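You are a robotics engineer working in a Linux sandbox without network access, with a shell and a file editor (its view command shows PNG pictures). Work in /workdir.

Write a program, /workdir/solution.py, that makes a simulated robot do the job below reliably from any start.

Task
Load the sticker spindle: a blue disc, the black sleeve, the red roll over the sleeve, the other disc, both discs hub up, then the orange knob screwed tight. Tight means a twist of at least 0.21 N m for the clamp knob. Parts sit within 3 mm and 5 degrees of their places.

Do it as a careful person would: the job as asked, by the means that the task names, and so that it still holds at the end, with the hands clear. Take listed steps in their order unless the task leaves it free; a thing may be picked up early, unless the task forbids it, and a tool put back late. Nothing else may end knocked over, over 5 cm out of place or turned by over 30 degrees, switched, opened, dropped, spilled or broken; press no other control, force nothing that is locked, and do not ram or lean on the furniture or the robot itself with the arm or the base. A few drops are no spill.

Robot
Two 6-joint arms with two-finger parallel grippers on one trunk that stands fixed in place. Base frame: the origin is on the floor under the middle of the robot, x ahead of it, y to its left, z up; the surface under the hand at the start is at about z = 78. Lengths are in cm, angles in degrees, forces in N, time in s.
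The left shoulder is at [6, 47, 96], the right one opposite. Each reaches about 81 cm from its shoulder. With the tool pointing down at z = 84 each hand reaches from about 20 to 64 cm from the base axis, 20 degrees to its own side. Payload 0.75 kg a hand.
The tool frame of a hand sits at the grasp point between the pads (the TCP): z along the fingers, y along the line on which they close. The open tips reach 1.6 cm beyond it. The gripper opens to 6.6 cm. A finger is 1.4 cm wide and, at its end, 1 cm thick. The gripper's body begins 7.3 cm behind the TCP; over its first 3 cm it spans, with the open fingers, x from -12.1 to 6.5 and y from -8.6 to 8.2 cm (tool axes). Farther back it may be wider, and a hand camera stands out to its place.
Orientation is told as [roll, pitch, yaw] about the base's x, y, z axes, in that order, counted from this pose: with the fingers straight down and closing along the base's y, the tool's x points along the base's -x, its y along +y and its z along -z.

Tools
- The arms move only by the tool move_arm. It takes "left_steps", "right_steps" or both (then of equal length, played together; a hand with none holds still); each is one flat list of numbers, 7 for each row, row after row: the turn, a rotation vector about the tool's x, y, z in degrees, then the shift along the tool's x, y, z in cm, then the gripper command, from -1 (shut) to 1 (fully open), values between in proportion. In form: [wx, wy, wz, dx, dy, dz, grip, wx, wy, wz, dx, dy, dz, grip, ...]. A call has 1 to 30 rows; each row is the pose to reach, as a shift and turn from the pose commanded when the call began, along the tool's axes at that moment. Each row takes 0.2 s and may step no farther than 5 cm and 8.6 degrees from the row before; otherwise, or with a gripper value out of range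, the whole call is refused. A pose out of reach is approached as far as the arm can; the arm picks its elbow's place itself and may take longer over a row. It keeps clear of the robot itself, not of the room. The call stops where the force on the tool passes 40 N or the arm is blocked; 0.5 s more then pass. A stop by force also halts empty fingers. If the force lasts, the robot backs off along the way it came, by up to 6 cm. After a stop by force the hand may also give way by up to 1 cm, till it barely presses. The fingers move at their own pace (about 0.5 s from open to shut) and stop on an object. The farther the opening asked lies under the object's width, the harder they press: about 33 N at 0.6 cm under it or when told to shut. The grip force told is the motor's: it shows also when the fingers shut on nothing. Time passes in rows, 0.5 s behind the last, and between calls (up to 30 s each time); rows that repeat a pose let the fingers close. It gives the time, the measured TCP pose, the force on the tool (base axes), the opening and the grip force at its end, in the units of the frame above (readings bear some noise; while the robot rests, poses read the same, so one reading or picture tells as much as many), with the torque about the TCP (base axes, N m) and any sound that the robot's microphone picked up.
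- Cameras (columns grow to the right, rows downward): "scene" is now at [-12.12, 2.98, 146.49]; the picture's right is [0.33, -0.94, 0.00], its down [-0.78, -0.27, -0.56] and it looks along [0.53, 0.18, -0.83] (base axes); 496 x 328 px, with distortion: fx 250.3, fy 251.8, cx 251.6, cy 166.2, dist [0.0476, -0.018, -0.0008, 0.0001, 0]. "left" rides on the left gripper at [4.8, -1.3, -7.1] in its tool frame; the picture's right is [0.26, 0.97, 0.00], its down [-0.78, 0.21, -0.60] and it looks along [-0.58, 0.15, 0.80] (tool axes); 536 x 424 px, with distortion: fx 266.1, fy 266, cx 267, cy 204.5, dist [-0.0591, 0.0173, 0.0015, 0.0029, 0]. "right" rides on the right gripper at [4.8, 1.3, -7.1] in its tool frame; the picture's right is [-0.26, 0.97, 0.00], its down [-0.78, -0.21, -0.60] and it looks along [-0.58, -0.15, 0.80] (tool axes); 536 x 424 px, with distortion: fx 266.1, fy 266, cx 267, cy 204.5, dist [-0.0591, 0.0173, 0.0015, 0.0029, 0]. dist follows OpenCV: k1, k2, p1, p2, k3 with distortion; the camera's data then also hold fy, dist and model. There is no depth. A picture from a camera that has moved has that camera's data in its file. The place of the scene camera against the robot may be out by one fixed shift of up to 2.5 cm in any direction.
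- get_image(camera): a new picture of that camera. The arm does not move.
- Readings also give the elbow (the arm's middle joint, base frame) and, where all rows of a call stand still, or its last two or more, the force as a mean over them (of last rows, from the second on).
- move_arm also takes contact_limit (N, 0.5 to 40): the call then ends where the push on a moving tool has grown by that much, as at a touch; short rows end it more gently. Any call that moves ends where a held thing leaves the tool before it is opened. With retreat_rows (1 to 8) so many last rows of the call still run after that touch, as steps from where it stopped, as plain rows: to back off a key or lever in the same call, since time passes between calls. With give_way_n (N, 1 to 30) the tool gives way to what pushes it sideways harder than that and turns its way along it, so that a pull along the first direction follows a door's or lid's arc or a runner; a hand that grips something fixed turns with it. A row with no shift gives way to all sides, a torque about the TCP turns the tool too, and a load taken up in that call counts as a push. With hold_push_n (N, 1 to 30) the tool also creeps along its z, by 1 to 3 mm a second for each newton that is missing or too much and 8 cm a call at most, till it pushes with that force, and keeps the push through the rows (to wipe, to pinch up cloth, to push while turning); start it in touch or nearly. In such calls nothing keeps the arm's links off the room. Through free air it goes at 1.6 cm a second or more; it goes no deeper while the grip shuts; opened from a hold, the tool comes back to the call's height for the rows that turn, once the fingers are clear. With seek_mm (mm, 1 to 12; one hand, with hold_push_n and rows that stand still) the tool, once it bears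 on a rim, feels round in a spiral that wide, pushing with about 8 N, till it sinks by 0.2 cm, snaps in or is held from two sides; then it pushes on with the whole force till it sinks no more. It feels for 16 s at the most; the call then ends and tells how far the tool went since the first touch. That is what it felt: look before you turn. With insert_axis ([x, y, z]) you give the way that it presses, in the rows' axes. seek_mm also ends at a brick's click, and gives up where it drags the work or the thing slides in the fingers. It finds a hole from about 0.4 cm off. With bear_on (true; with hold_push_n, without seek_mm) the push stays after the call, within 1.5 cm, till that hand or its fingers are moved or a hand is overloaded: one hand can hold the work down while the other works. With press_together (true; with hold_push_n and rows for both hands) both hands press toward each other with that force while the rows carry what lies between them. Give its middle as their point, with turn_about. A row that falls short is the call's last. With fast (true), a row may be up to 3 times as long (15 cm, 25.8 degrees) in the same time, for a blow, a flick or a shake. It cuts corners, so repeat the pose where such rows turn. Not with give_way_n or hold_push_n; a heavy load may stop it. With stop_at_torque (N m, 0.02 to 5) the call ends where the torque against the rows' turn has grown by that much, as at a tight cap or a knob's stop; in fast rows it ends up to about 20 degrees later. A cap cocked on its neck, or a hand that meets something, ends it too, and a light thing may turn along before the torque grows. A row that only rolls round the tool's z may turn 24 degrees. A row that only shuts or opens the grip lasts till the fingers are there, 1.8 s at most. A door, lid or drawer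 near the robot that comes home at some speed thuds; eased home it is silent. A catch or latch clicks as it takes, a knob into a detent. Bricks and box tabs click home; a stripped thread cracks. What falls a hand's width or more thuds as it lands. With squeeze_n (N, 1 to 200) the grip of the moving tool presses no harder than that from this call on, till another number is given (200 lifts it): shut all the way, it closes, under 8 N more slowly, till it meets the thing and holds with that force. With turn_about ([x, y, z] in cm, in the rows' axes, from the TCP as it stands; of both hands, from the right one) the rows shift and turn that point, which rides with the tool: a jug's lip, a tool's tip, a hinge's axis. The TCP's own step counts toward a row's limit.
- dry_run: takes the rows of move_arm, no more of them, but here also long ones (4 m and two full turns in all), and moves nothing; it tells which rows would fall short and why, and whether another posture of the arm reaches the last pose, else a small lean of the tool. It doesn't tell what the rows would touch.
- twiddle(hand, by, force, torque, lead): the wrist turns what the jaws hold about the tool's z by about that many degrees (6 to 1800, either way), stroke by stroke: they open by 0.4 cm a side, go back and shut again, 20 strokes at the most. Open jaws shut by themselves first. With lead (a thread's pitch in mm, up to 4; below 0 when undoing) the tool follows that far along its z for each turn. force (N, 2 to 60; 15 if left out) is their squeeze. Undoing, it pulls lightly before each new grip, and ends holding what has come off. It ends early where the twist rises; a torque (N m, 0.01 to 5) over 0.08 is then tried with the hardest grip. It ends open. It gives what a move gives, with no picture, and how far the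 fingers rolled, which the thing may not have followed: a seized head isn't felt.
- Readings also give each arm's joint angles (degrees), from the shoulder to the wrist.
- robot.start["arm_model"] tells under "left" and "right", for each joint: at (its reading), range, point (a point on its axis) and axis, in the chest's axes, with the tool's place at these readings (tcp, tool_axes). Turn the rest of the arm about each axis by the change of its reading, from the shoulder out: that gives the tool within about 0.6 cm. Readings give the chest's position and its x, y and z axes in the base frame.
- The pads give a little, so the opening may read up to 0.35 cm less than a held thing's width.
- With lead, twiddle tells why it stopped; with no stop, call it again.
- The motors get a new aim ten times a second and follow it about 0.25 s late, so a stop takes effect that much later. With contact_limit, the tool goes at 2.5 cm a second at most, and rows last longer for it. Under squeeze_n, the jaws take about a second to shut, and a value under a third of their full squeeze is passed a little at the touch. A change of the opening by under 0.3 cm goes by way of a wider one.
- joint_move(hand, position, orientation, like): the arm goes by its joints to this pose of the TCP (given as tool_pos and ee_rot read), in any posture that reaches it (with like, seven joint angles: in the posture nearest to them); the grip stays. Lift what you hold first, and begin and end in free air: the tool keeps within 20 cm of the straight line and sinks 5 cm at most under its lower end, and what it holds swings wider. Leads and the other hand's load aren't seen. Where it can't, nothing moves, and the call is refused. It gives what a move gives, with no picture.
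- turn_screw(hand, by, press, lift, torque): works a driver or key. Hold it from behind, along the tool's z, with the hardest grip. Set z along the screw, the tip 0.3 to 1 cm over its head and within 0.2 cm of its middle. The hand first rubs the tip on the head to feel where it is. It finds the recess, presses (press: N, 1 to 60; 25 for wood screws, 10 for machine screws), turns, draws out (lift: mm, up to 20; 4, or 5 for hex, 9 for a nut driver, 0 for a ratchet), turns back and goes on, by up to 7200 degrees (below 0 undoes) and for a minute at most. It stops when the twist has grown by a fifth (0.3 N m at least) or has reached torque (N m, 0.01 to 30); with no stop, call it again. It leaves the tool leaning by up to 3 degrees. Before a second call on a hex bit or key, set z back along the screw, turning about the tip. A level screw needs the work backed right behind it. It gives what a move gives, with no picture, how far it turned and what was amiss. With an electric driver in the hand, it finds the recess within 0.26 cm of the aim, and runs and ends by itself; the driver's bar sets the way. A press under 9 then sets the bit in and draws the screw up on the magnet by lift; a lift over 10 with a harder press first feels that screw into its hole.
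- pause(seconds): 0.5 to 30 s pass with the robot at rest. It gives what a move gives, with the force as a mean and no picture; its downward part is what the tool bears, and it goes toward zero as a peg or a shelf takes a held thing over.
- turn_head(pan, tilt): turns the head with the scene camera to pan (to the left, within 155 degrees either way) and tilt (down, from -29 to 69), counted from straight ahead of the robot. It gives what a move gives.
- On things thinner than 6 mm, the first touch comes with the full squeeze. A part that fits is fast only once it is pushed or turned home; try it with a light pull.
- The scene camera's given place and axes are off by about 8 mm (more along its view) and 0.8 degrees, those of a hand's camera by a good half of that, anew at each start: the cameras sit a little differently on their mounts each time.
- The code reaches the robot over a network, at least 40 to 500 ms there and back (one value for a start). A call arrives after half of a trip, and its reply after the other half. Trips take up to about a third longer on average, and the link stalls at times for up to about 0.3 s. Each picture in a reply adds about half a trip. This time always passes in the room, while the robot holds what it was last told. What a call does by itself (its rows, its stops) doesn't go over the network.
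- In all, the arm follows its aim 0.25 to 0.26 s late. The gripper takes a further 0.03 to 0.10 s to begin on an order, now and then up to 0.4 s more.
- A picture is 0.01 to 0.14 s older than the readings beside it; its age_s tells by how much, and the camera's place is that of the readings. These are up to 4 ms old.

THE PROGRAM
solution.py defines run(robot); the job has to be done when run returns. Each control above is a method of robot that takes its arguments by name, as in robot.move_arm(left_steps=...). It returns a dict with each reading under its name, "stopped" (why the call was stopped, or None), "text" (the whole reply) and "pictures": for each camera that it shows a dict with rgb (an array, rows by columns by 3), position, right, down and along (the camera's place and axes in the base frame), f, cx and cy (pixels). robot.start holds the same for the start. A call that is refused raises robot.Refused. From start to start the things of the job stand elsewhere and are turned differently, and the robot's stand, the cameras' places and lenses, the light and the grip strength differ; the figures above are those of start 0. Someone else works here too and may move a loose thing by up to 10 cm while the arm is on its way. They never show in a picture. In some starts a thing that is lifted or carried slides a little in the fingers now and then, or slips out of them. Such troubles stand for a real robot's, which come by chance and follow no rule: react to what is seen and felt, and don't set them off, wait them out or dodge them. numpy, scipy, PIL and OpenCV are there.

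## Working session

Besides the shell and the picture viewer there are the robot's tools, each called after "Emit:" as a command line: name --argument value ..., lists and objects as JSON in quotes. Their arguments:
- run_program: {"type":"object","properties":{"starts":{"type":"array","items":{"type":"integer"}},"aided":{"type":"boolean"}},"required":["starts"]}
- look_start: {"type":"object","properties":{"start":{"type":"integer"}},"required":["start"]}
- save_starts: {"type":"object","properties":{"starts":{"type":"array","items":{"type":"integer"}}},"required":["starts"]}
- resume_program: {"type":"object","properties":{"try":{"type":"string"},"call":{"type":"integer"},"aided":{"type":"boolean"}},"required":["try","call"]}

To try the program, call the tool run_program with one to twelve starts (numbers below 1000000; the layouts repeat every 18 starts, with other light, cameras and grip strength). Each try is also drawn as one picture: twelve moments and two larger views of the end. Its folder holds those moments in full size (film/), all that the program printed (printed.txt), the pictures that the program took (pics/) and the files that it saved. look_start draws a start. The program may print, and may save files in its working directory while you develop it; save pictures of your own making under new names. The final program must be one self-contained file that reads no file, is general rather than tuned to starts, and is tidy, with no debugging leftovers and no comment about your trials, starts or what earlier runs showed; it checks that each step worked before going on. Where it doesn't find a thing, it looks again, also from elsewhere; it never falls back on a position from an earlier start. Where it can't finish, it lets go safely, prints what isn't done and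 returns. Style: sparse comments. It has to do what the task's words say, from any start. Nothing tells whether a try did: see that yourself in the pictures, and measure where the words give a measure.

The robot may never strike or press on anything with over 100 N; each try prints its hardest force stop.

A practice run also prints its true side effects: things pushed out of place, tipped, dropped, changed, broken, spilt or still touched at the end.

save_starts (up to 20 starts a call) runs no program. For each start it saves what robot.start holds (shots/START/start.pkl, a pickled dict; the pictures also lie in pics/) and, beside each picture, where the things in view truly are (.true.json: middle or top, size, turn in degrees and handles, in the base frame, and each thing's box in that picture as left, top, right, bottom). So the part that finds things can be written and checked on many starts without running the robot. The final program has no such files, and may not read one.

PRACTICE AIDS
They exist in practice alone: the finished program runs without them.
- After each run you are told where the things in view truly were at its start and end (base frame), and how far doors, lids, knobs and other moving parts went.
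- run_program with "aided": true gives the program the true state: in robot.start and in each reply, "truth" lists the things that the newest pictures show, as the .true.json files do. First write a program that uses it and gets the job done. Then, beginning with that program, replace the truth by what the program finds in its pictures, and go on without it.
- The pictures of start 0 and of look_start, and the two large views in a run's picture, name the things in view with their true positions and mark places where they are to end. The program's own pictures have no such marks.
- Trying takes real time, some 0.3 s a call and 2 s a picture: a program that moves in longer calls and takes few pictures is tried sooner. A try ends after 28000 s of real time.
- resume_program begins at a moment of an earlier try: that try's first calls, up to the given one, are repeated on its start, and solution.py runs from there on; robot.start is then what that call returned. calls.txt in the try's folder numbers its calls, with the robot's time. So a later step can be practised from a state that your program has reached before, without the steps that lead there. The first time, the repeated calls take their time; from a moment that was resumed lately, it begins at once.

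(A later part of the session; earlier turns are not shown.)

```bash
cd /workdir && cat src/d_arm.py src/e_plan.py
```

```text
# ---------------------------------------------------------------- arms

FRICTION = np.array([.15, 1.05, .45, .2, .25, .2]) * DEG
OPEN = 6.6


class Arm:
    """One arm, commanded in calibrated coordinates. q always holds joint angles as they are read."""

    def __init__(self, robot, hand, survey):
        self.robot, self.hand, self.survey = robot, hand, survey
        self.chain = Chain(robot.start, hand)
        self.index = survey.add(np.zeros(15), ARM_SPREAD)
        self.read(robot.start)
        p, R = tool_reading(robot.start, hand)
        view = View(robot.start['pictures'][hand])
        self.mount = (view.p - p) @ R, R.T @ view.R
        self.aim, self.lead, self.opening = self.q.copy(), np.zeros(6), OPEN
        self.finger_fits = self.looks = 0

    def read(self, reply):
        guess = np.array(reply[self.hand + '_joint angles'])[JOINTS] * DEG
        self.q = self.chain.inverse(*tool_reading(reply, self.hand), guess)
        self.gap, self.reply = reply[self.hand + '_finger_gap'], reply
        return reply

    def offsets(self, q):
        """True minus read joint angles, and their derivative by this arm's nine joint unknowns."""
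        slope = np.hstack([np.eye(6), np.zeros((6, 3))])
        slope[SAGGING, [6, 7, 8]] = self.chain.forward(q)[2][2, SAGGING] / 50
        return slope @ self.survey.x[self.index[:9]], slope

    def pose(self, q=None):
        q = self.q if q is None else q
        return self.chain.forward(q + self.offsets(q)[0])[:2]

    def camera(self, q):
        offsets, slope = self.offsets(q)
        p, R, J = self.chain.forward(q + offsets)
        x = self.survey.x[self.index]
        lever, twist = R @ (self.mount[0] + x[9:12]), np.zeros((6, 15))
        twist[:, :9] = np.vstack([J[:3] - skew(lever) @ J[3:], J[3:]]) @ slope
        twist[:3, 9:12] = twist[3:, 12:] = R
        return p + lever, R @ turn(x[12:]) @ self.mount[1], twist, p, R

    def picture(self):
        view = View(self.robot.get_image(camera=self.hand)['pictures'][self.hand])
        R = view.R @ self.mount[1].T
        view.q = self.chain.inverse(view.p - R @ self.mount[0], R, self.q)
        self.place(view)
        return view

    def place(self, view):
        """Puts a picture's camera where the calibration has it, and masks the fingers."""
        view.p, view.R, _, p, R = self.camera(view.q)
        view.blind[:] = 0
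        for side in (-1, 1):
            for corners in (finger_corners, block_corners):
                view.mask(p + corners(self.gap, side) @ R.T)

    def joints(self, p, R, near=None):
        """The readings at which the tool truly has this pose."""
        near = self.q if near is None else near
        q = self.chain.inverse(p, R, near + self.offsets(near)[0])
        return q - self.offsets(q - self.offsets(q)[0])[0]

    def posture(self, p, R):
        """As joints, in the elbow-up posture with the wrist unwound."""
        heading, sign = self.chain.heading(p), np.sign(self.chain.axes[0, 2])
        waist = self.chain.zero[0] + sign * (heading - self.chain.heading(self.chain.points[4]))
        return self.joints(p, R, np.array([waist, -30 * DEG, 95 * DEG, 0, 70 * DEG, 0]))

    def grip_value(self):
        return float(np.clip(self.opening / OPEN * 2 - 1, -1, 1))

    def send(self, rows, **options):
        reply = self.read(self.robot.move_arm(**{self.hand + '_steps': [float(v) for v in rows]}, **options))
        if reply['stopped'] or 'seek_mm' in options:
            self.aim, self.lead = self.q.copy(), np.zeros(6)
            trace('STOP', reply['stopped'], [l for l in reply['text'].split('\n') if not l.startswith(('left', 'right', 'chest', 'head', 'time'))])
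        return reply['stopped']

    def follow(self, path, **options):
        """Plays a joint path. The aim leads each joint by its friction, in the way it is to move."""
        p0, R0, _ = self.chain.forward(self.aim)
        q, aim, lead, rows = self.q.copy(), self.aim.copy(), self.lead.copy(), []
        for target in path:
            step = np.where(np.abs(target - q) > 2e-4, target - q, 0)
            new_lead = np.where(step != 0, np.sign(step) * FRICTION, lead)
            q, aim, lead = q + step, aim + step + new_lead - lead, new_lead
            p, R, _ = self.chain.forward(aim)
            rows += [*turn_vector(R0.T @ R) / DEG, *(p - p0) @ R0, self.grip_value()]
        self.aim = aim
        stopped = self.send(rows, **options)
        if not stopped:
            short = q - self.q
            self.lead = np.clip(lead + np.where(short * lead < 0, .4, 1) * short, -FRICTION, FRICTION)
        return stopped

    def line(self, p, R, pace=1.5, **options):
        p0, R0 = self.pose()
        swing = turn_vector(R @ R0.T)
        count = int(np.clip(np.ceil(max(norm(p - p0) / pace, norm(swing) / (4 * DEG))), 1, 28))
        path = [self.q]
        for f in np.arange(1, count + 1) / count:
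            path.append(self.joints(p0 + f * (p - p0), turn(f * swing) @ R0, path[-1]))
        return self.follow(path[1:] + path[-1:], **options)

    def swing(self, p, R):
        """Goes through free air by the joints."""
        goal = self.posture(p, R)
        for _ in range(4):
            poses = [self.chain.forward(self.q + f * (goal - self.q)) for f in np.linspace(0, 1, 9)]
            length = max(max(norm(a[0] - b[0]) / 2.8, norm(turn_vector(a[1].T @ b[1])) / (5.5 * DEG))
                         for a, b in zip(poses, poses[1:]))
            count = max(int(np.ceil(8 * length)), 1)
            path = [self.q + f * (goal - self.q) for f in np.arange(1, count + 1) / count][:28]
            if self.follow(path + path[-1:]):
                raise Trouble(f'the {self.hand} arm was stopped on its way')
            if count <= 28:
                break

    def settle(self, p, R, point=np.zeros(3), within=.08, tries=5):
        """Trims the pose till a point that rides with the tool is where it should be."""
        for _ in range(tries):
            p_now, R_now = self.pose()
            error = p_now + R_now @ point - p - R @ point
            if norm(error * [1, 1, .4]) < within and norm(turn_vector(R_now.T @ R)) < .7 * DEG:
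                break
            self.line(p, R)

    def grip(self, opening, **options):
        self.opening = opening
        self.send([0, 0, 0, 0, 0, 0, self.grip_value()] * 2, **options)

    def roll(self, angle, pace, **options):
        """Turns the wrist alone, clockwise seen from above."""
        count = max(int(np.ceil(abs(angle) / pace)), 1)
        self.aim[5] -= angle * np.sign(-self.chain.axes[5] @ self.chain.tool[:, 2])
        return self.send([v for i in range(count) for v in (0, 0, angle / DEG * (i + 1) / count, 0, 0, 0,
                                                            self.grip_value())], **options)

    def room_to_roll(self, direction):
        sign = direction * np.sign(self.chain.axes[5] @ self.chain.tool[:, 2])
        return (self.chain.limits[5, 1] - self.q[5] if sign > 0 else self.q[5] - self.chain.limits[5, 0]) - 15 * DEG

    def twist(self):
        """The torque against a clockwise turn of the wrist."""
        return -float(self.reply[self.hand + '_ft_torque'] @ tool_reading(self.reply, self.hand)[1][:, 2])

    def feel_down(self):
        """Feels round on a rim till the held part sinks."""
        down = self.pose()[1].T @ -UP
        return self.send([0, 0, 0, 0, 0, 0, self.grip_value()] * 3, hold_push_n=7, seek_mm=4,
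                         insert_axis=[float(v) for v in down])


# ---------------------------------------------------------------- the table and the things on it

# how high above a part's foot the finger tips grip it
GRIP_HEIGHT = {'disc': .75, 'sleeve': 2.4, 'roll': 3.4, 'knob': .6}
GRIP_WIDTH = {'disc': 2.4, 'sleeve': 2.4, 'roll': 5.6, 'knob': 2.75}
TIP = height('spindle')


def approach_opening(kind):
    return min(GRIP_WIDTH[kind] + 2., OPEN)


def gripper_boxes(opening):
    """Boxes round the gripper, as (low corner, high corner) in tool axes."""
    boxes = [((-2, -8.6, -14), (2, 8.6, -7.3)), ((3.5, -2.7, -14), (6.6, 2.7, -6.6)), ((-12.1, -3, -15), (-2, 3, -9.8))]
    for x0, x1, thick, z0, z1 in ((-.7, 1.3, 1., 0, 1.6), (-1.4, 1.7, 1.8, -2, 0), (-2.5, 2.4, 2.7, -4.2, -2),
                                  (-2.5, 2.4, 4., -7.3, -4.2)):
        boxes += [((x0, opening / 2, z0), (x1, opening / 2 + thick, z1)),
                  ((x0, -opening / 2 - thick, z0), (x1, -opening / 2, z1))]
    return np.array(boxes)


def clearance(p, R, opening, cloud):
    near = (cloud[np.linalg.norm(cloud - p, axis=1) < 19] - p) @ R
    if not len(near):
        return 9.
    boxes = gripper_boxes(opening)
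    outside = np.maximum(boxes[:, 0] - near[:, None], near[:, None] - boxes[:, 1])
    return float((np.linalg.norm(np.maximum(outside, 0), axis=2) + np.minimum(outside.max(2), 0)).min())


def grip_point(kind, lean):
    """The part's foot in tool axes when it is gripped with this lean."""
    up = tool_axes(0, lean).T @ UP
    return np.array([0. if kind == 'knob' else .25, 0, 1.6]) - up * (GRIP_HEIGHT[kind] + .45 * abs(np.sin(lean)))


class Thing:
    def __init__(self, survey, kind, level):
        self.survey, self.kind, self.level = survey, kind, level
        self.place, self.state, self.seen = None, 'lost', False
        self.latest = self.hold = None

    def put(self, foot, spread=3.):
        self.place, self.state = self.survey.add(foot[:2], spread), 'loose'

    @property
    def index(self):
        return np.r_[self.place, self.level]

    @property
    def foot(self):
        return self.survey.x[self.index]

    def cloud(self):
        points = [ring(r, z, int(8 + 7 * r)) for r, _, top in SHAPES[self.kind]['solid']
                  for z in np.arange(top, 0, -1.)]
        return np.vstack(points) + self.foot


class TableMap:
    """Which centimetre squares were seen to be bare wood, and which to be covered by something."""

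    def __init__(self):
        self.grid = np.stack(np.meshgrid(np.arange(12., 80), np.arange(-55., 60), [0.], indexing='ij'), -1)[:, :, 0]
        self.wood, self.covered = np.zeros((2,) + self.grid.shape[:2])

    def add(self, view, level, things):
        points = (self.grid + level * UP).reshape(-1, 3)
        uv = view.project(points)
        shown = view.shows(uv) & (unit(view.p - points)[:, 2] > .4) & ((points - view.p) @ view.R[:, 2] > 5)
        for thing in things:
            shown &= ~hidden(points, view.p, thing.foot, np.eye(3), thing.kind)
            shown &= np.linalg.norm((points - thing.foot)[:, :2], axis=1) > radius(thing.kind) + 2
        cells = view.cells(uv)
        wood = view.colour('wood')[cells] > .4
        self.wood += (shown & wood).reshape(self.wood.shape)
        self.covered += (shown & ~wood & (view.rgb[cells][:, 1] > 55)).reshape(self.wood.shape)

    def cloud(self, level):
        """Whatever covers the wood is taken to rise steeply from its border."""
        covered = ((self.covered > 0) & (self.wood == 0)).astype(np.uint8)
        covered = cv2.morphologyEx(covered, cv2.MORPH_OPEN, np.ones((4, 4), np.uint8), anchor=(-1, -1))
        depth = cv2.distanceTransform(covered, cv2.DIST_L2, 3)
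        tops = self.grid + np.minimum(2.7 + .8 * depth, 10)[..., None] * UP
        return np.vstack([tops[covered > 0], (self.grid + 1.5 * UP)[(covered > 0) & (depth < 1.5)]]) + level * UP

    def spots(self, margin):
        bare = cv2.morphologyEx((self.wood > self.covered).astype(np.uint8), cv2.MORPH_CLOSE, np.ones((3, 3), np.uint8))
        room = cv2.distanceTransform(np.pad(bare, 1), cv2.DIST_L2, 3)[1:-1, 1:-1]
        return self.grid[::2, ::2][room[::2, ::2] > margin]


def best_yaw(arm, kind, foot, lean, rise, cloud, widest=120):
    """The cheapest yaw for holding a part at a place and rise cm above it, as (cost, yaw)."""
    best = np.inf, 0.
    for twist in np.arange(-widest, widest + 1, 15) * DEG:
        yaw = arm.chain.heading(foot) + twist
        R = tool_axes(yaw, lean)
        p = foot - R @ grip_point(kind, lean)
        slack = min(arm.chain.slack(p, R), arm.chain.slack(p + rise * UP, R))
        cost = .3 * twist ** 2 + .5 * max(1.5 - slack, 0)
        if slack > 0 and cost < best[0]:
            room = clearance(p, R, approach_opening(kind), cloud)
            if room > .3:
                best = min(best, (cost + 2 * max(2. - room, 0) ** 2, yaw))
    return best
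```

```bash
cd /workdir && cat src/f_job.py dev/devtools.py
```

```text
# ---------------------------------------------------------------- the job

# each part in its order, with the height of its seat above the table
STACK = [('disc', 1.35), ('sleeve', 3.15), ('roll', 1.78), ('disc', 7.55), ('knob', 9.35)]
SLEEVE_TOP = 7.55
THREAD_START = 10.05
LEANS = np.array([0, 6, 12, 18, 24, 30, 36]) * DEG
TRAVEL = 15.
TIGHT = .33


class Job:
    def __init__(self, robot):
        self.robot, self.survey, self.map = robot, Survey(), TableMap()
        self.arms = [Arm(robot, hand, self.survey) for hand in HANDS]
        self.level = self.survey.add([TABLE], .6)
        self.spindle = Thing(self.survey, 'spindle', self.level)
        self.parts = [Thing(self.survey, kind, self.level) for kind, _ in STACK]
        self.stack, self.active, self.tight = [], None, False
        self.head_shift = np.zeros(3)
        self.survey.solve()

    @property
    def table(self):
        return self.survey.x[self.level[0]]

    def standing(self, but=None):
        return [t for t in [self.spindle] + self.parts if t.state in ('loose', 'fitted') and t is not but]

    def obstacles(self, *but):
        return np.vstack([t.cloud() for t in self.standing() if t not in but] + [self.map.cloud(self.table)])

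    def axis_point(self, rise):
        return self.spindle.foot + rise * UP

    # ---- moving about

    def within_reach(self, arm, p, R):
        inward = unit((arm.chain.shoulder - p) * [1, 1, 0])
        for _ in range(200):
            if arm.chain.slack(p, R) >= 0:
                break
            p = p + .2 * inward
        return p

    def rise(self, arm, level):
        """Straight up as far as the arm reaches, then drawing in."""
        p, R = arm.pose()
        straight = [z for z in np.arange(level, p[2] + 1, -1.) if arm.chain.slack(np.r_[p[:2], z], R) > -.5]
        for z in straight[:1] + [level]:
            if arm.pose()[0][2] < z - 1.:
                goal = np.r_[p[:2], z]
                if arm.line(goal if z in straight else self.within_reach(arm, goal, R), R, pace=2.):
                    raise Trouble(f'the {arm.hand} arm was stopped on its way up')

    def park(self, arm):
        side = np.sign(arm.chain.shoulder[1])
        self.rise(arm, self.table + TRAVEL)
        arm.swing(np.array([20., 30 * side, self.table + 27]), tool_axes(-50 * DEG * side))
        if self.active is arm:
            self.active = None

    def travel(self, arm, p, R, hanging=0.):
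        """Up, over everything, and to the spot above the pose."""
        if self.active not in (None, arm):
            self.park(self.active)
        self.active = arm
        level = self.table + TRAVEL + hanging
        self.rise(arm, level)
        arm.swing(self.within_reach(arm, np.r_[p[:2], max(p[2], level)], R), R)

    def nearest_arm(self, point):
        return min(self.arms, key=lambda arm: norm(point - arm.chain.shoulder))

    def view_from(self, arm, target, distance, twist=0.):
        for lean in np.arange(0, 61, 5) * DEG:
            R = tool_axes(arm.chain.heading(target) + twist * (1 - lean), lean)
            p = target - R @ [-2., 0, distance]
            p[2] = max(p[2], self.table + TRAVEL + 2)
            if arm.chain.slack(p, R) > 1:
                break
        self.travel(arm, p, R)
        if arm.opening != OPEN:
            arm.grip(OPEN)

    # ---- seeing

    def head_view(self, pan=0, tilt=50):
        if self.active:
            self.park(self.active)
        self.robot.turn_head(pan=pan, tilt=tilt)
        view = View(self.robot.get_image(camera='scene')['pictures']['scene'])
        view.p += self.head_shift
        return view

    def vacant(self, thing, foot):
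        return all(norm((foot - t.foot)[:2]) > radius(t.kind) + radius(thing.kind) - 1.2
                   for t in self.standing(thing) if t.seen or not thing.seen and thing.state == 'lost')

    def overview(self):
        """Rough places of everything from the head camera."""
        for pan, tilt in ((0, 50), (20, 45), (-20, 45), (0, 62), (0, 35)):
            view = self.head_view(pan, tilt)
            found = candidates(view, 'spindle', np.array([42., 0, self.table]), 30, .45)
            if found:
                break
        else:
            raise Trouble('the spindle was not found')
        self.spindle.put(found[0][1])
        for part in sorted(self.parts, key=lambda t: -radius(t.kind)):
            for score, foot in candidates(view, part.kind, self.spindle.foot, 40, .2):
                if all(norm(foot - t.foot) > radius(t.kind) + radius(part.kind) for t in self.standing()):
                    part.put(foot)
                    trace('overview', part.kind, '%.2f' % score, foot)
                    break

    def sight(self, arm, view, thing, middle, reach):
        """Finds one thing within reach of a point and adds it to the survey."""
        fixed = thing.state == 'fitted' or thing is self.spindle
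        spread = (1, 1, 1.2, .07, .07, .01) if arm.looks < 2 else (1, 1, .3, .02, .02, .01)
        starts = [middle] if fixed and thing.seen and arm.looks > 1 else [
            foot for _, foot in candidates(view, thing.kind, middle, reach, .35) if self.vacant(thing, foot)]
        screens = [(t.foot, np.eye(3), t.kind) for t in self.standing(thing) if t.seen]
        for foot in starts[:3]:
            fit = fit_thing(view, thing.kind, foot, np.eye(3), spread, screens=screens, threaded=thing.state == 'fitted')
            if fit.cover > .2: trace(' ', arm.hand, thing.kind, thing.state, 'q %.2f cover %.2f' % (fit.quality, fit.cover), fit.origin - middle, fit=fit, view=view)
            if fit.quality < .7 or fit.cover < .45:
                continue
            if arm.looks > 1 and not fixed and (abs(fit.origin[2] - self.table) > .7 or fit.axis[2] < .99):
                continue
            if thing.state == 'lost':
                thing.put(fit.origin)
            measurement = fit.as_measurement(.003 + .0012 * norm(fit.centre - fit.eye) / radius(thing.kind), .7 * DEG)
            sighting = (arm, view.q, fit, (thing.index, PIVOT[thing.kind]), *measurement)
            surprise = self.survey.surprise(sighting)
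            if surprise > 3.5: trace('   surprise %.1f' % surprise, thing.kind)
            if surprise > 6:
                if fixed:
                    continue
                thing.put(fit.origin)
                sighting = (arm, view.q, fit, (thing.index, PIVOT[thing.kind]), *measurement)
            self.survey.sightings.append(sighting)
            thing.seen, thing.latest = True, fit
            return True
        return False

    def look(self, arm, wanted=None):
        """Takes a hand picture and returns the things that were found in it."""
        view, found = arm.picture(), []
        if arm.opening == OPEN and arm.finger_fits < 4:
            fit = fit_fingers(view, *arm.pose(view.q), OPEN)
            if fit.quality > .7:
                self.survey.sightings.append((arm, view.q, fit, None, *fit.as_measurement(.004, .15 * DEG)))
                arm.finger_fits += 1
                self.survey.solve()
                arm.place(view)
        below = np.r_[view.p[:2], self.table] + view.R[:, 2] * [6, 6, 0]
        for thing in ([] if self.stack else [self.spindle]) + self.parts:
            if thing.state == 'held' or thing.state == 'lost' and not arm.looks:
                continue
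            if thing.state == 'lost':
                middle, reach = below, 25
            else:
                in_view = view.shows(view.project(thing.foot + ring(1.5, PIVOT[thing.kind], 6))).all()
                middle, reach = thing.foot, 12 if in_view or thing is wanted or not thing.seen else 3
            if self.sight(arm, view, thing, middle, reach):
                found.append(thing)
                if not arm.looks and len(found) == 1:
                    self.survey.solve()
                    arm.place(view)
        self.survey.solve()
        arm.place(view)
        arm.looks += bool(found)
        if arm.looks > 1:
            self.map.add(view, self.table, self.standing())
        return found

    def calibrate(self, arm):
        seen = 0
        for distance, twist in ((26, 0), (18, 1.1), (18, -1.1), (15, 0), (22, .6), (22, -.6), (30, 0), (17, 0)):
            self.view_from(arm, self.spindle.foot, distance, twist)
            seen += self.spindle in self.look(arm)
            if seen >= 4 and arm.finger_fits >= 2:
                return
        raise Trouble(f'the {arm.hand} hand camera did not find the spindle')

    def find(self, part):
        """Looks where the part was, where the head camera sees something like it, then all over."""
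        def spots():
            if part.place is not None:
                yield part.foot
            for pan, tilt in ((0, 50), (15, 42)):
                view = self.head_view(pan, tilt)
                yield from [foot for _, foot in candidates(view, part.kind, self.spindle.foot, 45, .15)
                            if self.vacant(part, foot)][:3]
            for dy in (0, 15, -15, 30, -25):
                for dx in (-8, 8):
                    yield self.spindle.foot + [dx, dy, 0]

        part.state, part.seen = 'lost', False
        for spot in spots():
            arm = self.nearest_arm(spot)
            self.view_from(arm, spot, 21)
            if part in self.look(arm):
                return
        raise Trouble(f'the {part.kind} was not found')

    def in_tool(self, arm, part, hold, threaded=False):
        """Measures the pose of a part between the fingers in the tool's axes; None if it is not there."""
        view = arm.picture()
        p, R = arm.pose(view.q)
        view.p, view.R = (view.p - p) @ R, R.T @ view.R
        screens = [((self.spindle.foot - p) @ R, R.T, 'spindle')]
        grip = np.array([0, 0, 1.])
        best = None
        for tilt, slide in [(0, 0)] + [(t, s) for t in (0, -.15, .15, -.3, .3) for s in (0, .4, .8, -.4)]:
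            swing = turn([0, tilt, 0])
            fit = fit_thing(view, part.kind, grip + swing @ (hold[0] - grip) + slide * R.T @ -UP, swing @ hold[1],
                            (.3, .1, .3, .03, .06, .01), (12, 7, 4, 3) if best else (7, 4, 3, 3), screens, threaded)
            if best is None or fit.matched > best.matched:
                best = fit
            if best.quality > .8:
                break
        change = turn_vector(best.axes @ hold[1].T)
        trace('in hand', part.kind, 'q %.2f cover %.2f' % (best.quality, best.cover), best.origin, best.origin - hold[0],
              change / DEG, 'gap', arm.gap, fit=best, view=view)
        if best.quality < .55 or best.cover < .3:
            return None
        axes = hold[1] if norm(change) < (3.5 if part.kind == 'knob' else .8) * DEG else best.axes
        return best.centre - PIVOT[part.kind] * axes[:, 2], axes

    def holds(self, arm, part):
        return arm.opening == 0 and abs(arm.gap + .12 - GRIP_WIDTH[part.kind]) < .3

    def check_hold(self, arm, part, threaded=False):
        """Makes sure that the part is still in the hand, and tells how far it has slid there."""
        hold = self.in_tool(arm, part, part.hold, threaded) if self.holds(arm, part) else None
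        if hold is None:
            raise Trouble(f'the {part.kind} is not in the hand as it should be')
        slid, part.hold = norm(hold[0] - part.hold[0]), hold
        return slid

    # ---- planning

    def leg(self, part, start, goal, rise, around):
        """The cheapest way to take a part from one place to another: (cost, arm, lean, yaw, end yaw)."""
        best, cloud = (np.inf,), self.obstacles(part)
        for arm in self.arms:
            for lean in LEANS:
                if 8 * lean ** 2 < best[0]:
                    cost, yaw = best_yaw(arm, part.kind, start, lean, 4., cloud)
                    more, end_yaw = best_yaw(arm, part.kind, goal, lean, rise, around) if cost < best[0] else (0, 0)
                    best = min(best, (cost + more + 8 * lean ** 2, arm, lean, yaw, end_yaw), key=lambda b: b[0])
        return best

    def direct_leg(self, part, start, seat):
        around = self.obstacles(part, self.spindle, *self.stack)
        return self.leg(part, start, self.axis_point(seat), TIP + 1 - seat, around)

    def free_spots(self, part, near):
        spots = self.map.spots(radius(part.kind) + 1.5) + self.table * UP
        for thing in self.standing(part):
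            spots = spots[np.linalg.norm((spots - thing.foot)[:, :2], axis=1) > radius(thing.kind) + radius(part.kind) + 3]
        return spots[np.argsort(np.linalg.norm(spots - near, axis=1))]

    def route(self, part, seat):
        """The first leg toward the spindle, and the spot where it ends if the other arm has to go on."""
        best, via = self.direct_leg(part, part.foot, seat), None
        if best[0] > 4:
            cloud, least = self.obstacles(part), best[0] - 2
            for spot in self.free_spots(part, np.array([28., 0, self.table]))[:40:3]:
                first = self.leg(part, part.foot, spot, 4., cloud)
                if first[0] < least and first[0] + self.direct_leg(part, spot, seat)[0] < least:
                    best, via, least = first, spot, first[0] + self.direct_leg(part, spot, seat)[0]
        if best[0] == np.inf:
            raise Trouble(f'there is no room to take the {part.kind}')
        trace('route', part.kind, '%.2f' % best[0], best[1].hand, np.array(best[2:]) / DEG, via)
        return best[1:], via

    # ---- handling

    def pick(self, arm, part, lean, yaw):
        """Takes a standing part; False if it turns out to stand elsewhere."""
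        R, point, planned = tool_axes(yaw, lean), grip_point(part.kind, lean), part.foot
        above = (height(part.kind) - GRIP_HEIGHT[part.kind] + 1.5) * UP
        self.travel(arm, planned - R @ point, R)
        arm.opening = approach_opening(part.kind)
        self.look(arm, part)
        if norm(part.foot - planned) > 1 or clearance(planned - R @ point, R, arm.opening, self.obstacles(part)) < .1:
            return False
        if arm.line(part.foot - R @ point + above + .5 * UP, R, pace=1.) or part not in self.look(arm, part):
            part.seen = False
            return False
        if norm(part.foot - planned) > 1:
            return False
        ray = part.latest.centre - part.latest.eye
        foot = part.latest.centre + ray * (self.table - part.latest.origin[2]) / ray[2] - PIVOT[part.kind] * UP
        p = foot - R @ point
        arm.settle(p + above - .6 * UP, R, point, .25, 2)
        if arm.line(p + .3 * UP, R, pace=.5, contact_limit=15):
            raise Trouble(f'the fingers met something above the {part.kind}')
        arm.settle(p, R, point, .13, 3)
        p, R = arm.pose()
        hold = self.in_tool(arm, part, ((foot - p) @ R, R.T))
        if hold is None or norm(hold[0] - point) > .6:
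            return False
        arm.grip(0, squeeze_n=200)
        part.state, part.hold = 'held', (hold[0] * [1, 0, 1], R.T)
        if arm.line(p + 4 * UP, R, pace=1.):
            raise Trouble(f'lifting the {part.kind} was stopped')
        self.check_hold(arm, part)
        return True

    def holding_pose(self, part, foot, yaw):
        """The tool pose at which the held part stands upright on a point."""
        axis = part.hold[1][:, 2]
        R = tool_axes(yaw, np.arctan2(-axis[0], -axis[2]))
        R = align(R @ axis, UP) @ R
        return foot - R @ part.hold[0], R

    def held_foot(self, arm, part):
        p, R = arm.pose()
        return p + R @ part.hold[0]

    def carry(self, arm, part, foot, yaw):
        p, R = self.holding_pose(part, np.r_[foot[:2], self.table + TIP + 2], yaw)
        self.travel(arm, p, R, p[2] - self.table - TRAVEL)
        self.check_hold(arm, part)

    def lower(self, arm, part, foot, yaw, pace=.5):
        """Moves the held part's foot toward a point and tells how far above it the foot stays."""
        stopped = arm.line(*self.holding_pose(part, foot, yaw), pace=pace, contact_limit=16)
        trace('  lower %.2f' % (foot[2] - self.table), self.held_foot(arm, part) - np.r_[foot[:2], self.table], arm.reply[arm.hand + '_wrist_force'], stopped)
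        if not self.holds(arm, part):
            raise Trouble(f'the {part.kind} left the hand')
        return self.held_foot(arm, part)[2] - foot[2]

    def set_down(self, arm, part, spot, yaw):
        self.carry(arm, part, spot, yaw)
        self.lower(arm, part, spot + 2 * UP, yaw, 1.)
        self.check_hold(arm, part)
        for _ in range(3):
            if self.lower(arm, part, spot, yaw) < .12:
                break
        foot = self.held_foot(arm, part)
        arm.grip(approach_opening(part.kind))
        part.put(foot)
        self.rise(arm, self.table + TRAVEL)

    def enter(self, arm, part, rim, yaw):
        """Gets the held part's hole over a rim at this height of the spindle."""
        threaded, depth = rim < TIP, .55 if part.kind == 'knob' else .8
        for attempt in range(5):
            for _ in range(3):
                p, R = self.holding_pose(part, self.axis_point(rim + .55), yaw)
                if arm.chain.slack(p, R) < -.8:
                    raise Trouble(f'the {part.kind} is held too aslant to reach the spindle')
                arm.settle(p, R, part.hold[0], .1)
                if self.check_hold(arm, part, threaded) < .08:
                    break
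            trace('  hover', self.held_foot(arm, part) - self.spindle.foot)
            goal = self.axis_point(rim - depth)
            entered = any(self.lower(arm, part, goal, yaw, .3) < depth - .35 for _ in range(2))
            if not entered:
                arm.feel_down()
                trace('  felt', self.held_foot(arm, part) - self.spindle.foot)
            self.check_hold(arm, part, True)
            offset = self.held_foot(arm, part) - self.axis_point(rim)
            if offset[2] < -.3 and norm(offset[:2]) < .45:
                return
        raise Trouble(f'the {part.kind} did not go on')

    def thread(self, arm, part, seat, yaw):
        """Slides the held part down the spindle to its seat and lets go."""
        self.carry(arm, part, self.spindle.foot, yaw)
        self.enter(arm, part, TIP, yaw)
        if part.kind == 'roll':
            self.lower(arm, part, self.axis_point(SLEEVE_TOP + 1.), yaw)
            self.enter(arm, part, SLEEVE_TOP, yaw)
        rest = THREAD_START if part.kind == 'knob' else seat
        for attempt in range(8):
            left = self.held_foot(arm, part)[2] - self.table - rest
            if left < .25:
                self.check_hold(arm, part, True)
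                if self.held_foot(arm, part)[2] - self.table - rest < .3:
                    break
            self.lower(arm, part, self.axis_point(rest + (.6 if left > 1.5 else 0)), yaw)
        else:
            raise Trouble(f'the {part.kind} sticks on the spindle')
        arm.grip(approach_opening(part.kind))
        part.state, part.place = 'fitted', self.spindle.place
        self.stack.append(part)
        if not self.seated(arm, part, rest):
            raise Trouble(f'the {part.kind} is not on its seat')

    def seated(self, arm, part, seat):
        """Measures how high a part sits on the spindle."""
        part.level = self.survey.add([self.table + seat], .7)
        for distance, twist in ((13, 0), (12, .9), (12, -.9)):
            self.view_from(arm, self.axis_point(seat), distance, twist)
            if part in self.look(arm):
                trace('seat', part.kind, part.foot - self.spindle.foot)
                if abs(part.foot[2] - self.table - seat) < .25:
                    return True
        return False

    def recover(self):
        """Frees the working hand: what it still holds goes back on the table."""
        arm = self.active
        for part in [t for t in self.parts if t.state == 'held']:
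            arm.send([0, 0, 0, 0, 0, 0, arm.grip_value()] * 2)
            if self.holds(arm, part):
                cloud, lean = self.obstacles(part), np.arctan2(-part.hold[1][0, 2], -part.hold[1][2, 2])
                for spot in self.free_spots(part, part.foot)[:60]:
                    cost, yaw = best_yaw(arm, part.kind, spot, lean, 4., cloud)
                    if cost < 2:
                        return self.set_down(arm, part, spot, yaw)
            part.put(np.r_[arm.pose()[0][:2], 0])
            part.state, part.seen = 'lost', False
            arm.grip(approach_opening(part.kind))
        if arm:
            self.rise(arm, self.table + TRAVEL)

    def load(self, kind, seat):
        failures, done = 0, len(self.stack)
        for _ in range(16):
            try:
                waiting = [t for t in self.parts if t.kind == kind and t.state != 'fitted']
                part = min(waiting, key=lambda t: norm(t.foot - self.spindle.foot) if t.seen else np.inf)
                if not part.seen:
                    self.find(part)
                (arm, lean, yaw, end_yaw), via = self.route(part, seat)
                if not self.pick(arm, part, lean, yaw):
                    trace('AGAIN', kind)
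                elif via is None:
                    return self.thread(arm, part, seat, end_yaw)
                else:
                    self.set_down(arm, part, via, end_yaw)
            except Trouble as trouble:
                failures += 1
                if failures > 5 or len(self.stack) > done:
                    raise
                print('Trying again:', trouble)
                self.recover()
        raise Trouble(f'the {kind} could not be taken')

    def tighten(self, knob, seat):
        """Screws the knob down stroke by stroke, then turns on with the full grip till the twist is there."""
        arm = self.nearest_arm(self.spindle.foot)
        point = np.array([0, 0, 1.95])
        level, R = knob.foot[2] - self.table, tool_axes(arm.chain.heading(self.spindle.foot))
        self.travel(arm, self.axis_point(level) - R @ point, R)
        arm.opening = 4.6
        if arm.line(self.axis_point(level + .3) - R @ point, R, pace=.5, contact_limit=15):
            raise Trouble('the fingers met something above the knob')
        idle = []
        for _ in range(16):
            arm.roll(-arm.room_to_roll(-1), 22 * DEG)
            R = arm.pose()[1]
            R = align(R[:, 2], -UP) @ R
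            arm.settle(self.axis_point(level) - R @ point, R, point, .12, 3)
            arm.grip(0, squeeze_n=16)
            if not self.holds(arm, knob):
                raise Trouble('the fingers missed the knob')
            before = arm.q[5]
            stopped = arm.roll(arm.room_to_roll(1), 16 * DEG, stop_at_torque=.12)
            level = max(level - .1 * abs(arm.q[5] - before) / (2 * np.pi), seat)
            trace('stroke %.0f' % (abs(arm.q[5] - before) / DEG), 'level %.2f' % level, 'twist %.3f' % arm.twist(), arm.gap, arm.pose()[0] - self.spindle.foot)
            if not stopped:
                idle.append(arm.twist())
            if stopped or level <= seat:
                self.tight = self.cinch(arm, np.clip(np.median(idle + [.04]), .03, .1))
            arm.grip(4.)
            if self.tight:
                break
        if not self.tight:
            raise Trouble('the knob does not get tight')
        if not self.seated(arm, knob, seat):
            self.tight = False
            raise Trouble('the knob is stiff but not down on the disc')

    def cinch(self, arm, friction):
        arm.grip(0, squeeze_n=200)
        twists = []
        while len(twists) < 24 and arm.room_to_roll(1) > -5 * DEG:
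            arm.roll(5 * DEG, 2.5 * DEG)
            twists.append(arm.twist() - friction)
            if twists[-1] > TIGHT and sum(t > .75 * TIGHT for t in twists) > 1:
                break
        trace('cinch', np.array(twists), friction)
        return sum(t > .75 * TIGHT for t in twists) > 1 and max(twists) > .85 * TIGHT

    def work(self):
        for arm in self.arms:
            self.park(arm)
        self.overview()
        rough = self.spindle.foot
        for arm in sorted(self.arms, key=lambda a: norm(rough - a.chain.shoulder)):
            self.calibrate(arm)
        self.head_shift = (self.spindle.foot - rough) * [1, 1, 0]
        for t in self.standing(): trace(t.kind, t.foot, t.seen)
        for kind, seat in STACK:
            self.load(kind, seat)
        self.tighten(self.stack[-1], STACK[-1][1])

    def finish(self):
        self.recover()
        if self.active:
            self.park(self.active)


def run(robot):
    job = Job(robot)
    for stage in (job.work, job.finish):
        try:
            stage()
        except (Trouble, robot.Refused) as trouble:
            print('Stopped:', trouble)
    undone = [f'the {kind} is not fitted' for kind, _ in STACK[len(job.stack):]]
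    print('Not done: ' + ', '.join(undone + ['the knob is not tight']) if not job.tight else 'The spindle is loaded.')

import pickle, time, traceback
np.set_printoptions(precision=2, suppress=True, linewidth=200)
_D = dict(robot=None, fits=[], n=0)
def trace(*a, fit=None, view=None):
    r = _D['robot']
    print('[%d %.0f]' % (len(r.L) - 1, r.last['time_s']) if r else '', *a, flush=True)
    if fit is not None: _D['fits'].append((r.npic if r else 0, str(a[1]), fit.points.astype(np.float32), fit.target.astype(np.float32), fit.used))
class Log:
    def __init__(s, robot):
        s.r = robot; s.L = [('start', {}, robot.start)]; s.last = robot.start; s.Refused = robot.Refused; s.start = robot.start; s.npic = 0
    def __getattr__(s, n):
        f = getattr(s.r, n)
        def g(**k):
            o = f(**k); s.L.append((n, k, o))
            if 'left_tool_pos' in o: s.last = o
            if n == 'get_image': s.npic = len(s.L) - 1
            return o
        return g
    def save(s):
        L = []
        for n, k, o in s.L:
            o = dict(o)
            if 'pictures' in o: o['pictures'] = {c: dict(p) for c, p in o['pictures'].items()}
            L.append((n, k, o))
        pickle.dump(L, open('log.pkl', 'wb')); pickle.dump(_D['fits'], open('fits.pkl', 'wb'))
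_run = run
def run(robot):
    r = _D['robot'] = Log(robot)
    try: _run(r)
    except Exception: print(traceback.format_exc())
    finally: r.save()
```

```bash
cd /workdir && ls runs | tail -20 && ls runs/013_start9 && grep -vE "(loose|fitted) q" runs/013_start9/printed.txt | cut -c1-220
```

```text
002_start1
003_start0
004_start0
004_start3
005_start0
006_start0
006_start3
007_start0
009_start0
010_start0
011_start0
012_start0
013_start14
013_start5
013_start7
013_start9
calls.txt
film
film.png
fits.pkl
log.pkl
pics
printed.txt
solution.py
[4 7] overview disc 0.91 [40.34 18.8  78.  ]
[4 7] overview disc 0.86 [54.14 20.4  78.  ]
[4 7] overview roll 1.00 [50.74 -3.8  78.  ]
[4 7] overview knob 0.96 [ 36.89 -11.73  78.  ]
[4 7] overview sleeve 0.75 [38.31 -1.77 78.  ]
[17 39]    surprise 4.9 spindle
[21 47] spindle [48.16  7.2  78.21] True
[21 47] disc [43.46 18.13 78.21] True
[21 47] sleeve [40.73 -3.1  78.21] True
[21 47] roll [53.85 -5.23 78.21] True
[21 47] disc [57.72 19.62 78.21] True
[21 47] knob [ 39.49 -13.18  78.21] True
[21 47] route disc 0.24 left [  6.   -37.63 -43.36] None
[24 56]    surprise 3.9 spindle
[30 64] in hand disc q 0.98 cover 0.83 [0.24 0.14 2.33] [0.03 0.1  0.03] [-0.16  0.    0.  ] gap 4.43
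[33 68] in hand disc q 0.97 cover 0.75 [0.22 0.01 2.25] [-0.02  0.01 -0.08] [ 0.06  0.13 -0.  ] gap 2.27
[36 72] in hand disc q 0.89 cover 0.75 [0.21 0.01 2.26] [-0.   -0.    0.01] [ 0.09  0.34 -0.  ] gap 2.27
[42 78] in hand disc q 0.89 cover 0.75 [0.21 0.01 2.26] [ 0. -0. -0.] [ 0.07  0.2  -0.  ] gap 2.27
[42 78]   hover [ 0.04  0.01 11.18]
[43 82]   lower 9.95 [ 0.05  0.17 10.09] [2.8, -3.2, 2.6] None
[44 82] in hand disc q 0.84 cover 0.69 [0.21 0.02 2.24] [ 0.    0.   -0.02] [ 0.53  0.42 -0.  ] gap 2.27
[45 87]   lower 1.95 [-0.01 -0.04  2.12] [2.3, -1.0, 3.2] None
[46 88]   lower 1.35 [-0.03 -0.07  1.46] [1.8, -1.7, 9.9] None
[47 88] in hand disc q 0.86 cover 0.64 [0.2  0.02 2.19] [-0.   -0.   -0.05] [ 0.61  1.26 -0.  ] gap 2.26
[52 95] seat disc [0.   0.   1.42]
[52 95] route sleeve 0.35 left [ 12.   -55.26 -43.37] None
[61 108] in hand sleeve q 1.00 cover 1.00 [0.86 0.06 3.86] [ 0.01  0.09 -0.19] [ 0.   -0.44  0.  ] gap 4.36
[64 112] in hand sleeve q 1.00 cover 0.76 [0.83 0.01 3.81] [-0.05  0.01 -0.04] [ 0.04 -0.72 -0.  ] gap 2.28
[67 116] in hand sleeve q 1.00 cover 0.76 [0.83 0.01 3.83] [-0.04 -0.01  0.03] [ 0.15 -0.3  -0.  ] gap 2.25
[70 119] in hand sleeve q 1.00 cover 0.76 [0.83 0.01 3.83] [-0.01 -0.01  0.  ] [ 0.11 -0.31 -0.  ] gap 2.25
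[70 119]   hover [-0.05  0.06 11.36]
[71 122]   lower 9.95 [-0.04 -0.04 10.34] [1.5, -1.5, 2.5] None
[72 122] in hand sleeve q 1.00 cover 0.65 [0.83 0.01 3.86] [-0.01 -0.    0.03] [ 0.14  0.25 -0.  ] gap 2.25
[73 126]   lower 3.75 [-0.08  0.05  3.85] [1.2, -1.2, 3.6] None
[74 127]   lower 3.15 [-0.    0.02  3.26] [-2.1, 3.5, 8.7] None
[75 127] in hand sleeve q 1.00 cover 0.52 [0.83 0.   3.86] [ 0.01 -0.02  0.  ] [ 0.33  0.33 -0.01] gap 2.25
[80 134] seat sleeve [0.   0.   3.13]
[80 134] route roll 3.24 right [36.   41.11 52.12] None
[88 149] in hand roll q 0.75 cover 1.00 [2.54 0.02 4.58] [ 0.01 -0.   -0.01] [ 0.31 -0.9  -0.03] gap 6.61
[91 154] in hand roll q 0.72 cover 0.81 [ 2.52 -0.    4.47] [-0.02 -0.   -0.11] [ 0.28 -0.76 -0.03] gap 5.37
[94 159] in hand roll q 0.84 cover 0.79 [2.59 0.04 4.39] [ 0.08  0.04 -0.08] [-0.18  0.28  0.01] gap 5.37
[100 166] in hand roll q 0.67 cover 0.78 [2.68 0.04 4.28] [ 0.11  0.02 -0.12] [-0.1   0.51  0.01] gap 5.37
[106 173] in hand roll q 0.54 cover 0.79 [2.6  0.03 4.35] [-0.03 -0.01  0.04] [ 0.01  0.15 -0.  ] gap 5.37
Trying again: the roll is not in the hand as it should be
[110 179] in hand roll q 0.70 cover 0.77 [2.7  0.1  4.25] [ 0.07  0.06 -0.06] [-0.51  0.58  0.04] gap 5.37
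[111 186]   lower 2.00 [-0.14  0.19  2.33] [1.3, 0.8, 1.6] None
[112 186] in hand roll q 0.73 cover 0.79 [2.6  0.   4.39] [-0.06 -0.05  0.11] [ 0.05  0.33 -0.  ] gap 5.37
[113 190]   lower 0.00 [-0.11 -0.19  0.09] [1.5, 0.7, 2.8] None
[115 193] route roll 2.68 left [ 30.   -54.63 -43.42] None
[123 209] in hand roll q 0.89 cover 0.99 [1.96 0.09 4.69] [0.02 0.07 0.01] [-0.08 -0.97  0.  ] gap 6.59
[126 212] in hand roll q 0.90 cover 0.82 [2.15 0.01 4.62] [ 0.19  0.01 -0.07] [-0.3  -0.59  0.02] gap 5.5
[130 218] in hand roll q 0.88 cover 0.81 [2.19 0.02 4.59] [-0.    0.03 -0.  ] [-0.37 -0.27  0.02] gap 5.5
[133 221] in hand roll q 0.87 cover 0.82 [2.22 0.01 4.55] [ 0.    0.03 -0.02] [-0.31 -0.22  0.02] gap 5.5
[133 221]   hover [ 0.06  0.02 11.21]
[134 223]   lower 9.95 [ 0.1  -0.08  9.88] [1.0, -1.3, 2.7] None
[135 223] in hand roll q 0.89 cover 0.82 [2.18 0.   4.59] [-0.06  0.02  0.05] [-0.22 -0.41  0.01] gap 5.5
[136 225]   lower 8.55 [-0.02 -0.    8.43] [1.2, -2.1, 1.9] None
[138 226] in hand roll q 0.89 cover 0.82 [ 2.2  -0.01  4.57] [-0.02  0.01  0.  ] [-0.19 -0.32  0.01] gap 5.5
[138 226]   hover [-0.02 -0.05  8.05]
[139 229]   lower 6.75 [ 0.17 -0.13  7.57] [0.7, -1.6, 9.1] None
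[140 230]   lower 6.75 [ 0.22 -0.17  7.54] [-3.2, 4.0, 11.6] None
[141 239] STOP stopped in row 3 (left hand): it sank and bears again, or is held from two sides; the commanded pose is now the measured one ['the left tool went since the first touch: [-0.16, 0.19, -4.24]', 'stopped in r
[141 239]   felt [-0.05  0.08  3.25]
[142 239] in hand roll q 0.87 cover 0.73 [2.49 0.01 4.36] [ 0.27  0.03 -0.2 ] [-0.34  3.82  0.03] gap 5.46
[143 241]   lower 2.38 [-0.12  0.12  2.39] [5.3, -5.1, -1.4] None
[144 243]   lower 1.78 [-0.01  0.14  1.79] [-5.7, 6.6, 9.3] None
[145 243] in hand roll q 0.83 cover 0.73 [2.5  0.01 4.34] [ 0.01 -0.   -0.01] [-0.02  0.06  0.  ] gap 5.46
[149 249] seat roll [0.   0.   1.85]
[149 249] route disc 0.19 left [  6.   -27.95 -43.43] None
[156 259] in hand disc q 0.98 cover 0.83 [ 0.23 -0.06  2.46] [-0.02  0.02  0.01] [-0.13  0.    0.  ] gap 4.39
[159 263] in hand disc q 0.97 cover 0.75 [0.2  0.02 2.36] [-0.03  0.02 -0.1 ] [-0.41 -0.09  0.01] gap 2.24
[162 267] in hand disc q 0.90 cover 0.75 [0.2  0.02 2.37] [-0.    0.    0.01] [-0.32  0.15  0.  ] gap 2.24
[166 271] in hand disc q 0.90 cover 0.75 [0.2  0.02 2.37] [ 0.  0. -0.] [-0.34  0.02  0.  ] gap 2.24
[166 271]   hover [ 0.09  0.01 11.36]
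[167 274]   lower 9.95 [-0.05  0.1   9.85] [-4.2, 4.1, 0.4] None
[168 274] in hand disc q 0.81 cover 0.69 [0.21 0.02 2.35] [ 0.    0.   -0.02] [-0.27  0.19 -0.01] gap 2.24
[169 277]   lower 8.15 [-0.04  0.08  8.11] [1.9, -1.8, 3.0] None
[170 278]   lower 7.55 [0.04 0.03 7.62] [4.7, -3.5, 12.5] None
[171 278] in hand disc q 0.73 cover 0.69 [0.19 0.01 2.34] [-0.01 -0.   -0.01] [-0.09  0.28  0.  ] gap 2.24
[176 286] seat disc [0.   0.   7.62]
[176 286] route knob 2.40 left [ 30.   -60.87 -43.39] None
[187 301] in hand knob q 0.83 cover 1.00 [0.53 0.2  2.49] [0.   0.11 0.08] [ 0.2   0.7  -0.01] gap 4.76
[190 305] in hand knob q 0.85 cover 0.90 [0.56 0.01 2.47] [ 0.04  0.01 -0.03] [ 0.37  0.94 -0.02] gap 2.63
[193 310] in hand knob q 0.87 cover 0.88 [0.76 0.01 2.75] [ 0.23 -0.01  0.27] [-0.02  1.24  0.  ] gap 2.63
[198 316] in hand knob q 0.83 cover 0.88 [0.76 0.01 2.76] [ 0.03 -0.   -0.01] [ 0.05  1.01 -0.  ] gap 2.63
[198 316]   hover [ 0.02  0.08 11.26]
[199 319]   lower 10.20 [ 0.05 -0.18 10.73] [0.5, 0.0, 9.1] None
[200 320]   lower 10.20 [ 0.07 -0.21 10.73] [-7.6, 5.4, 6.6] None
[201 327] STOP stopped in row 3 (left hand): it sank and bears again, or is held from two sides; the commanded pose is now the measured one ['the left tool went since the first touch: [-0.01, 0.27, -0.83]', 'stopped in r
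[201 327]   felt [0.08 0.07 9.87]
[202 327] in hand knob q 0.85 cover 0.88 [0.74 0.01 2.77] [ 0.  0. -0.] [ 0.08  1.12 -0.01] gap 2.63
[203 327] in hand knob q 0.83 cover 0.88 [0.74 0.02 2.77] [ 0.02 -0.   -0.01] [ 0.05  1.04 -0.  ] gap 2.63
[208 334] seat knob [0.   0.   9.77]
[210 338] seat knob [0.   0.   9.84]
[218 353] STOP stopped in row 6 (left hand): the torque grew by the amount asked; the commanded pose is now the measured one ['stopped in row 6 (left hand): the torque grew by the amount asked; the commanded pose is now 
[218 353] stroke 71 level 9.82 twist 0.016 2.64 [ 0.59  0.52 11.73]
[243 382] cinch [ 0.04  0.07  0.12  0.01  0.14  0.09  0.05  0.08  0.11  0.11  0.08  0.1   0.07  0.08  0.04  0.03  0.05  0.04 -0.01  0.01  0.03  0.01  0.03 -0.  ] 0.04
[250 396] stroke 319 level 9.73 twist 0.044 2.64 [-0.01  0.02 11.58]
[256 410] stroke 319 level 9.64 twist -0.002 2.73 [ 0.02 -0.01 11.39]
[260 424] stroke 319 level 9.55 twist 0.056 2.67 [ 0.06 -0.01 11.62]
[267 439] stroke 318 level 9.47 twist 0.019 2.74 [ 0.05  0.04 11.38]
[273 456] stroke 319 level 9.38 twist 0.014 2.68 [-0.03  0.04 11.37]
[279 470] stroke 319 level 9.35 twist 0.027 2.7 [ 0.03  0.   11.18]
[281 472] cinch [0.01] 0.03
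[287 486] STOP stopped in row 9 (left hand): the torque grew by the amount asked; the commanded pose is now the measured one ['stopped in row 9 (left hand): the torque grew by the amount asked; the commanded pose is now 
[287 486] stroke 130 level 9.35 twist -0.140 2.72 [ 0.25 -0.05 11.1 ]
[295 495] cinch [0.18 0.19 0.21 0.14 0.24 0.26 0.36] 0.03
[300 502] seat knob [0.   0.   9.16]
The spindle is loaded.
```

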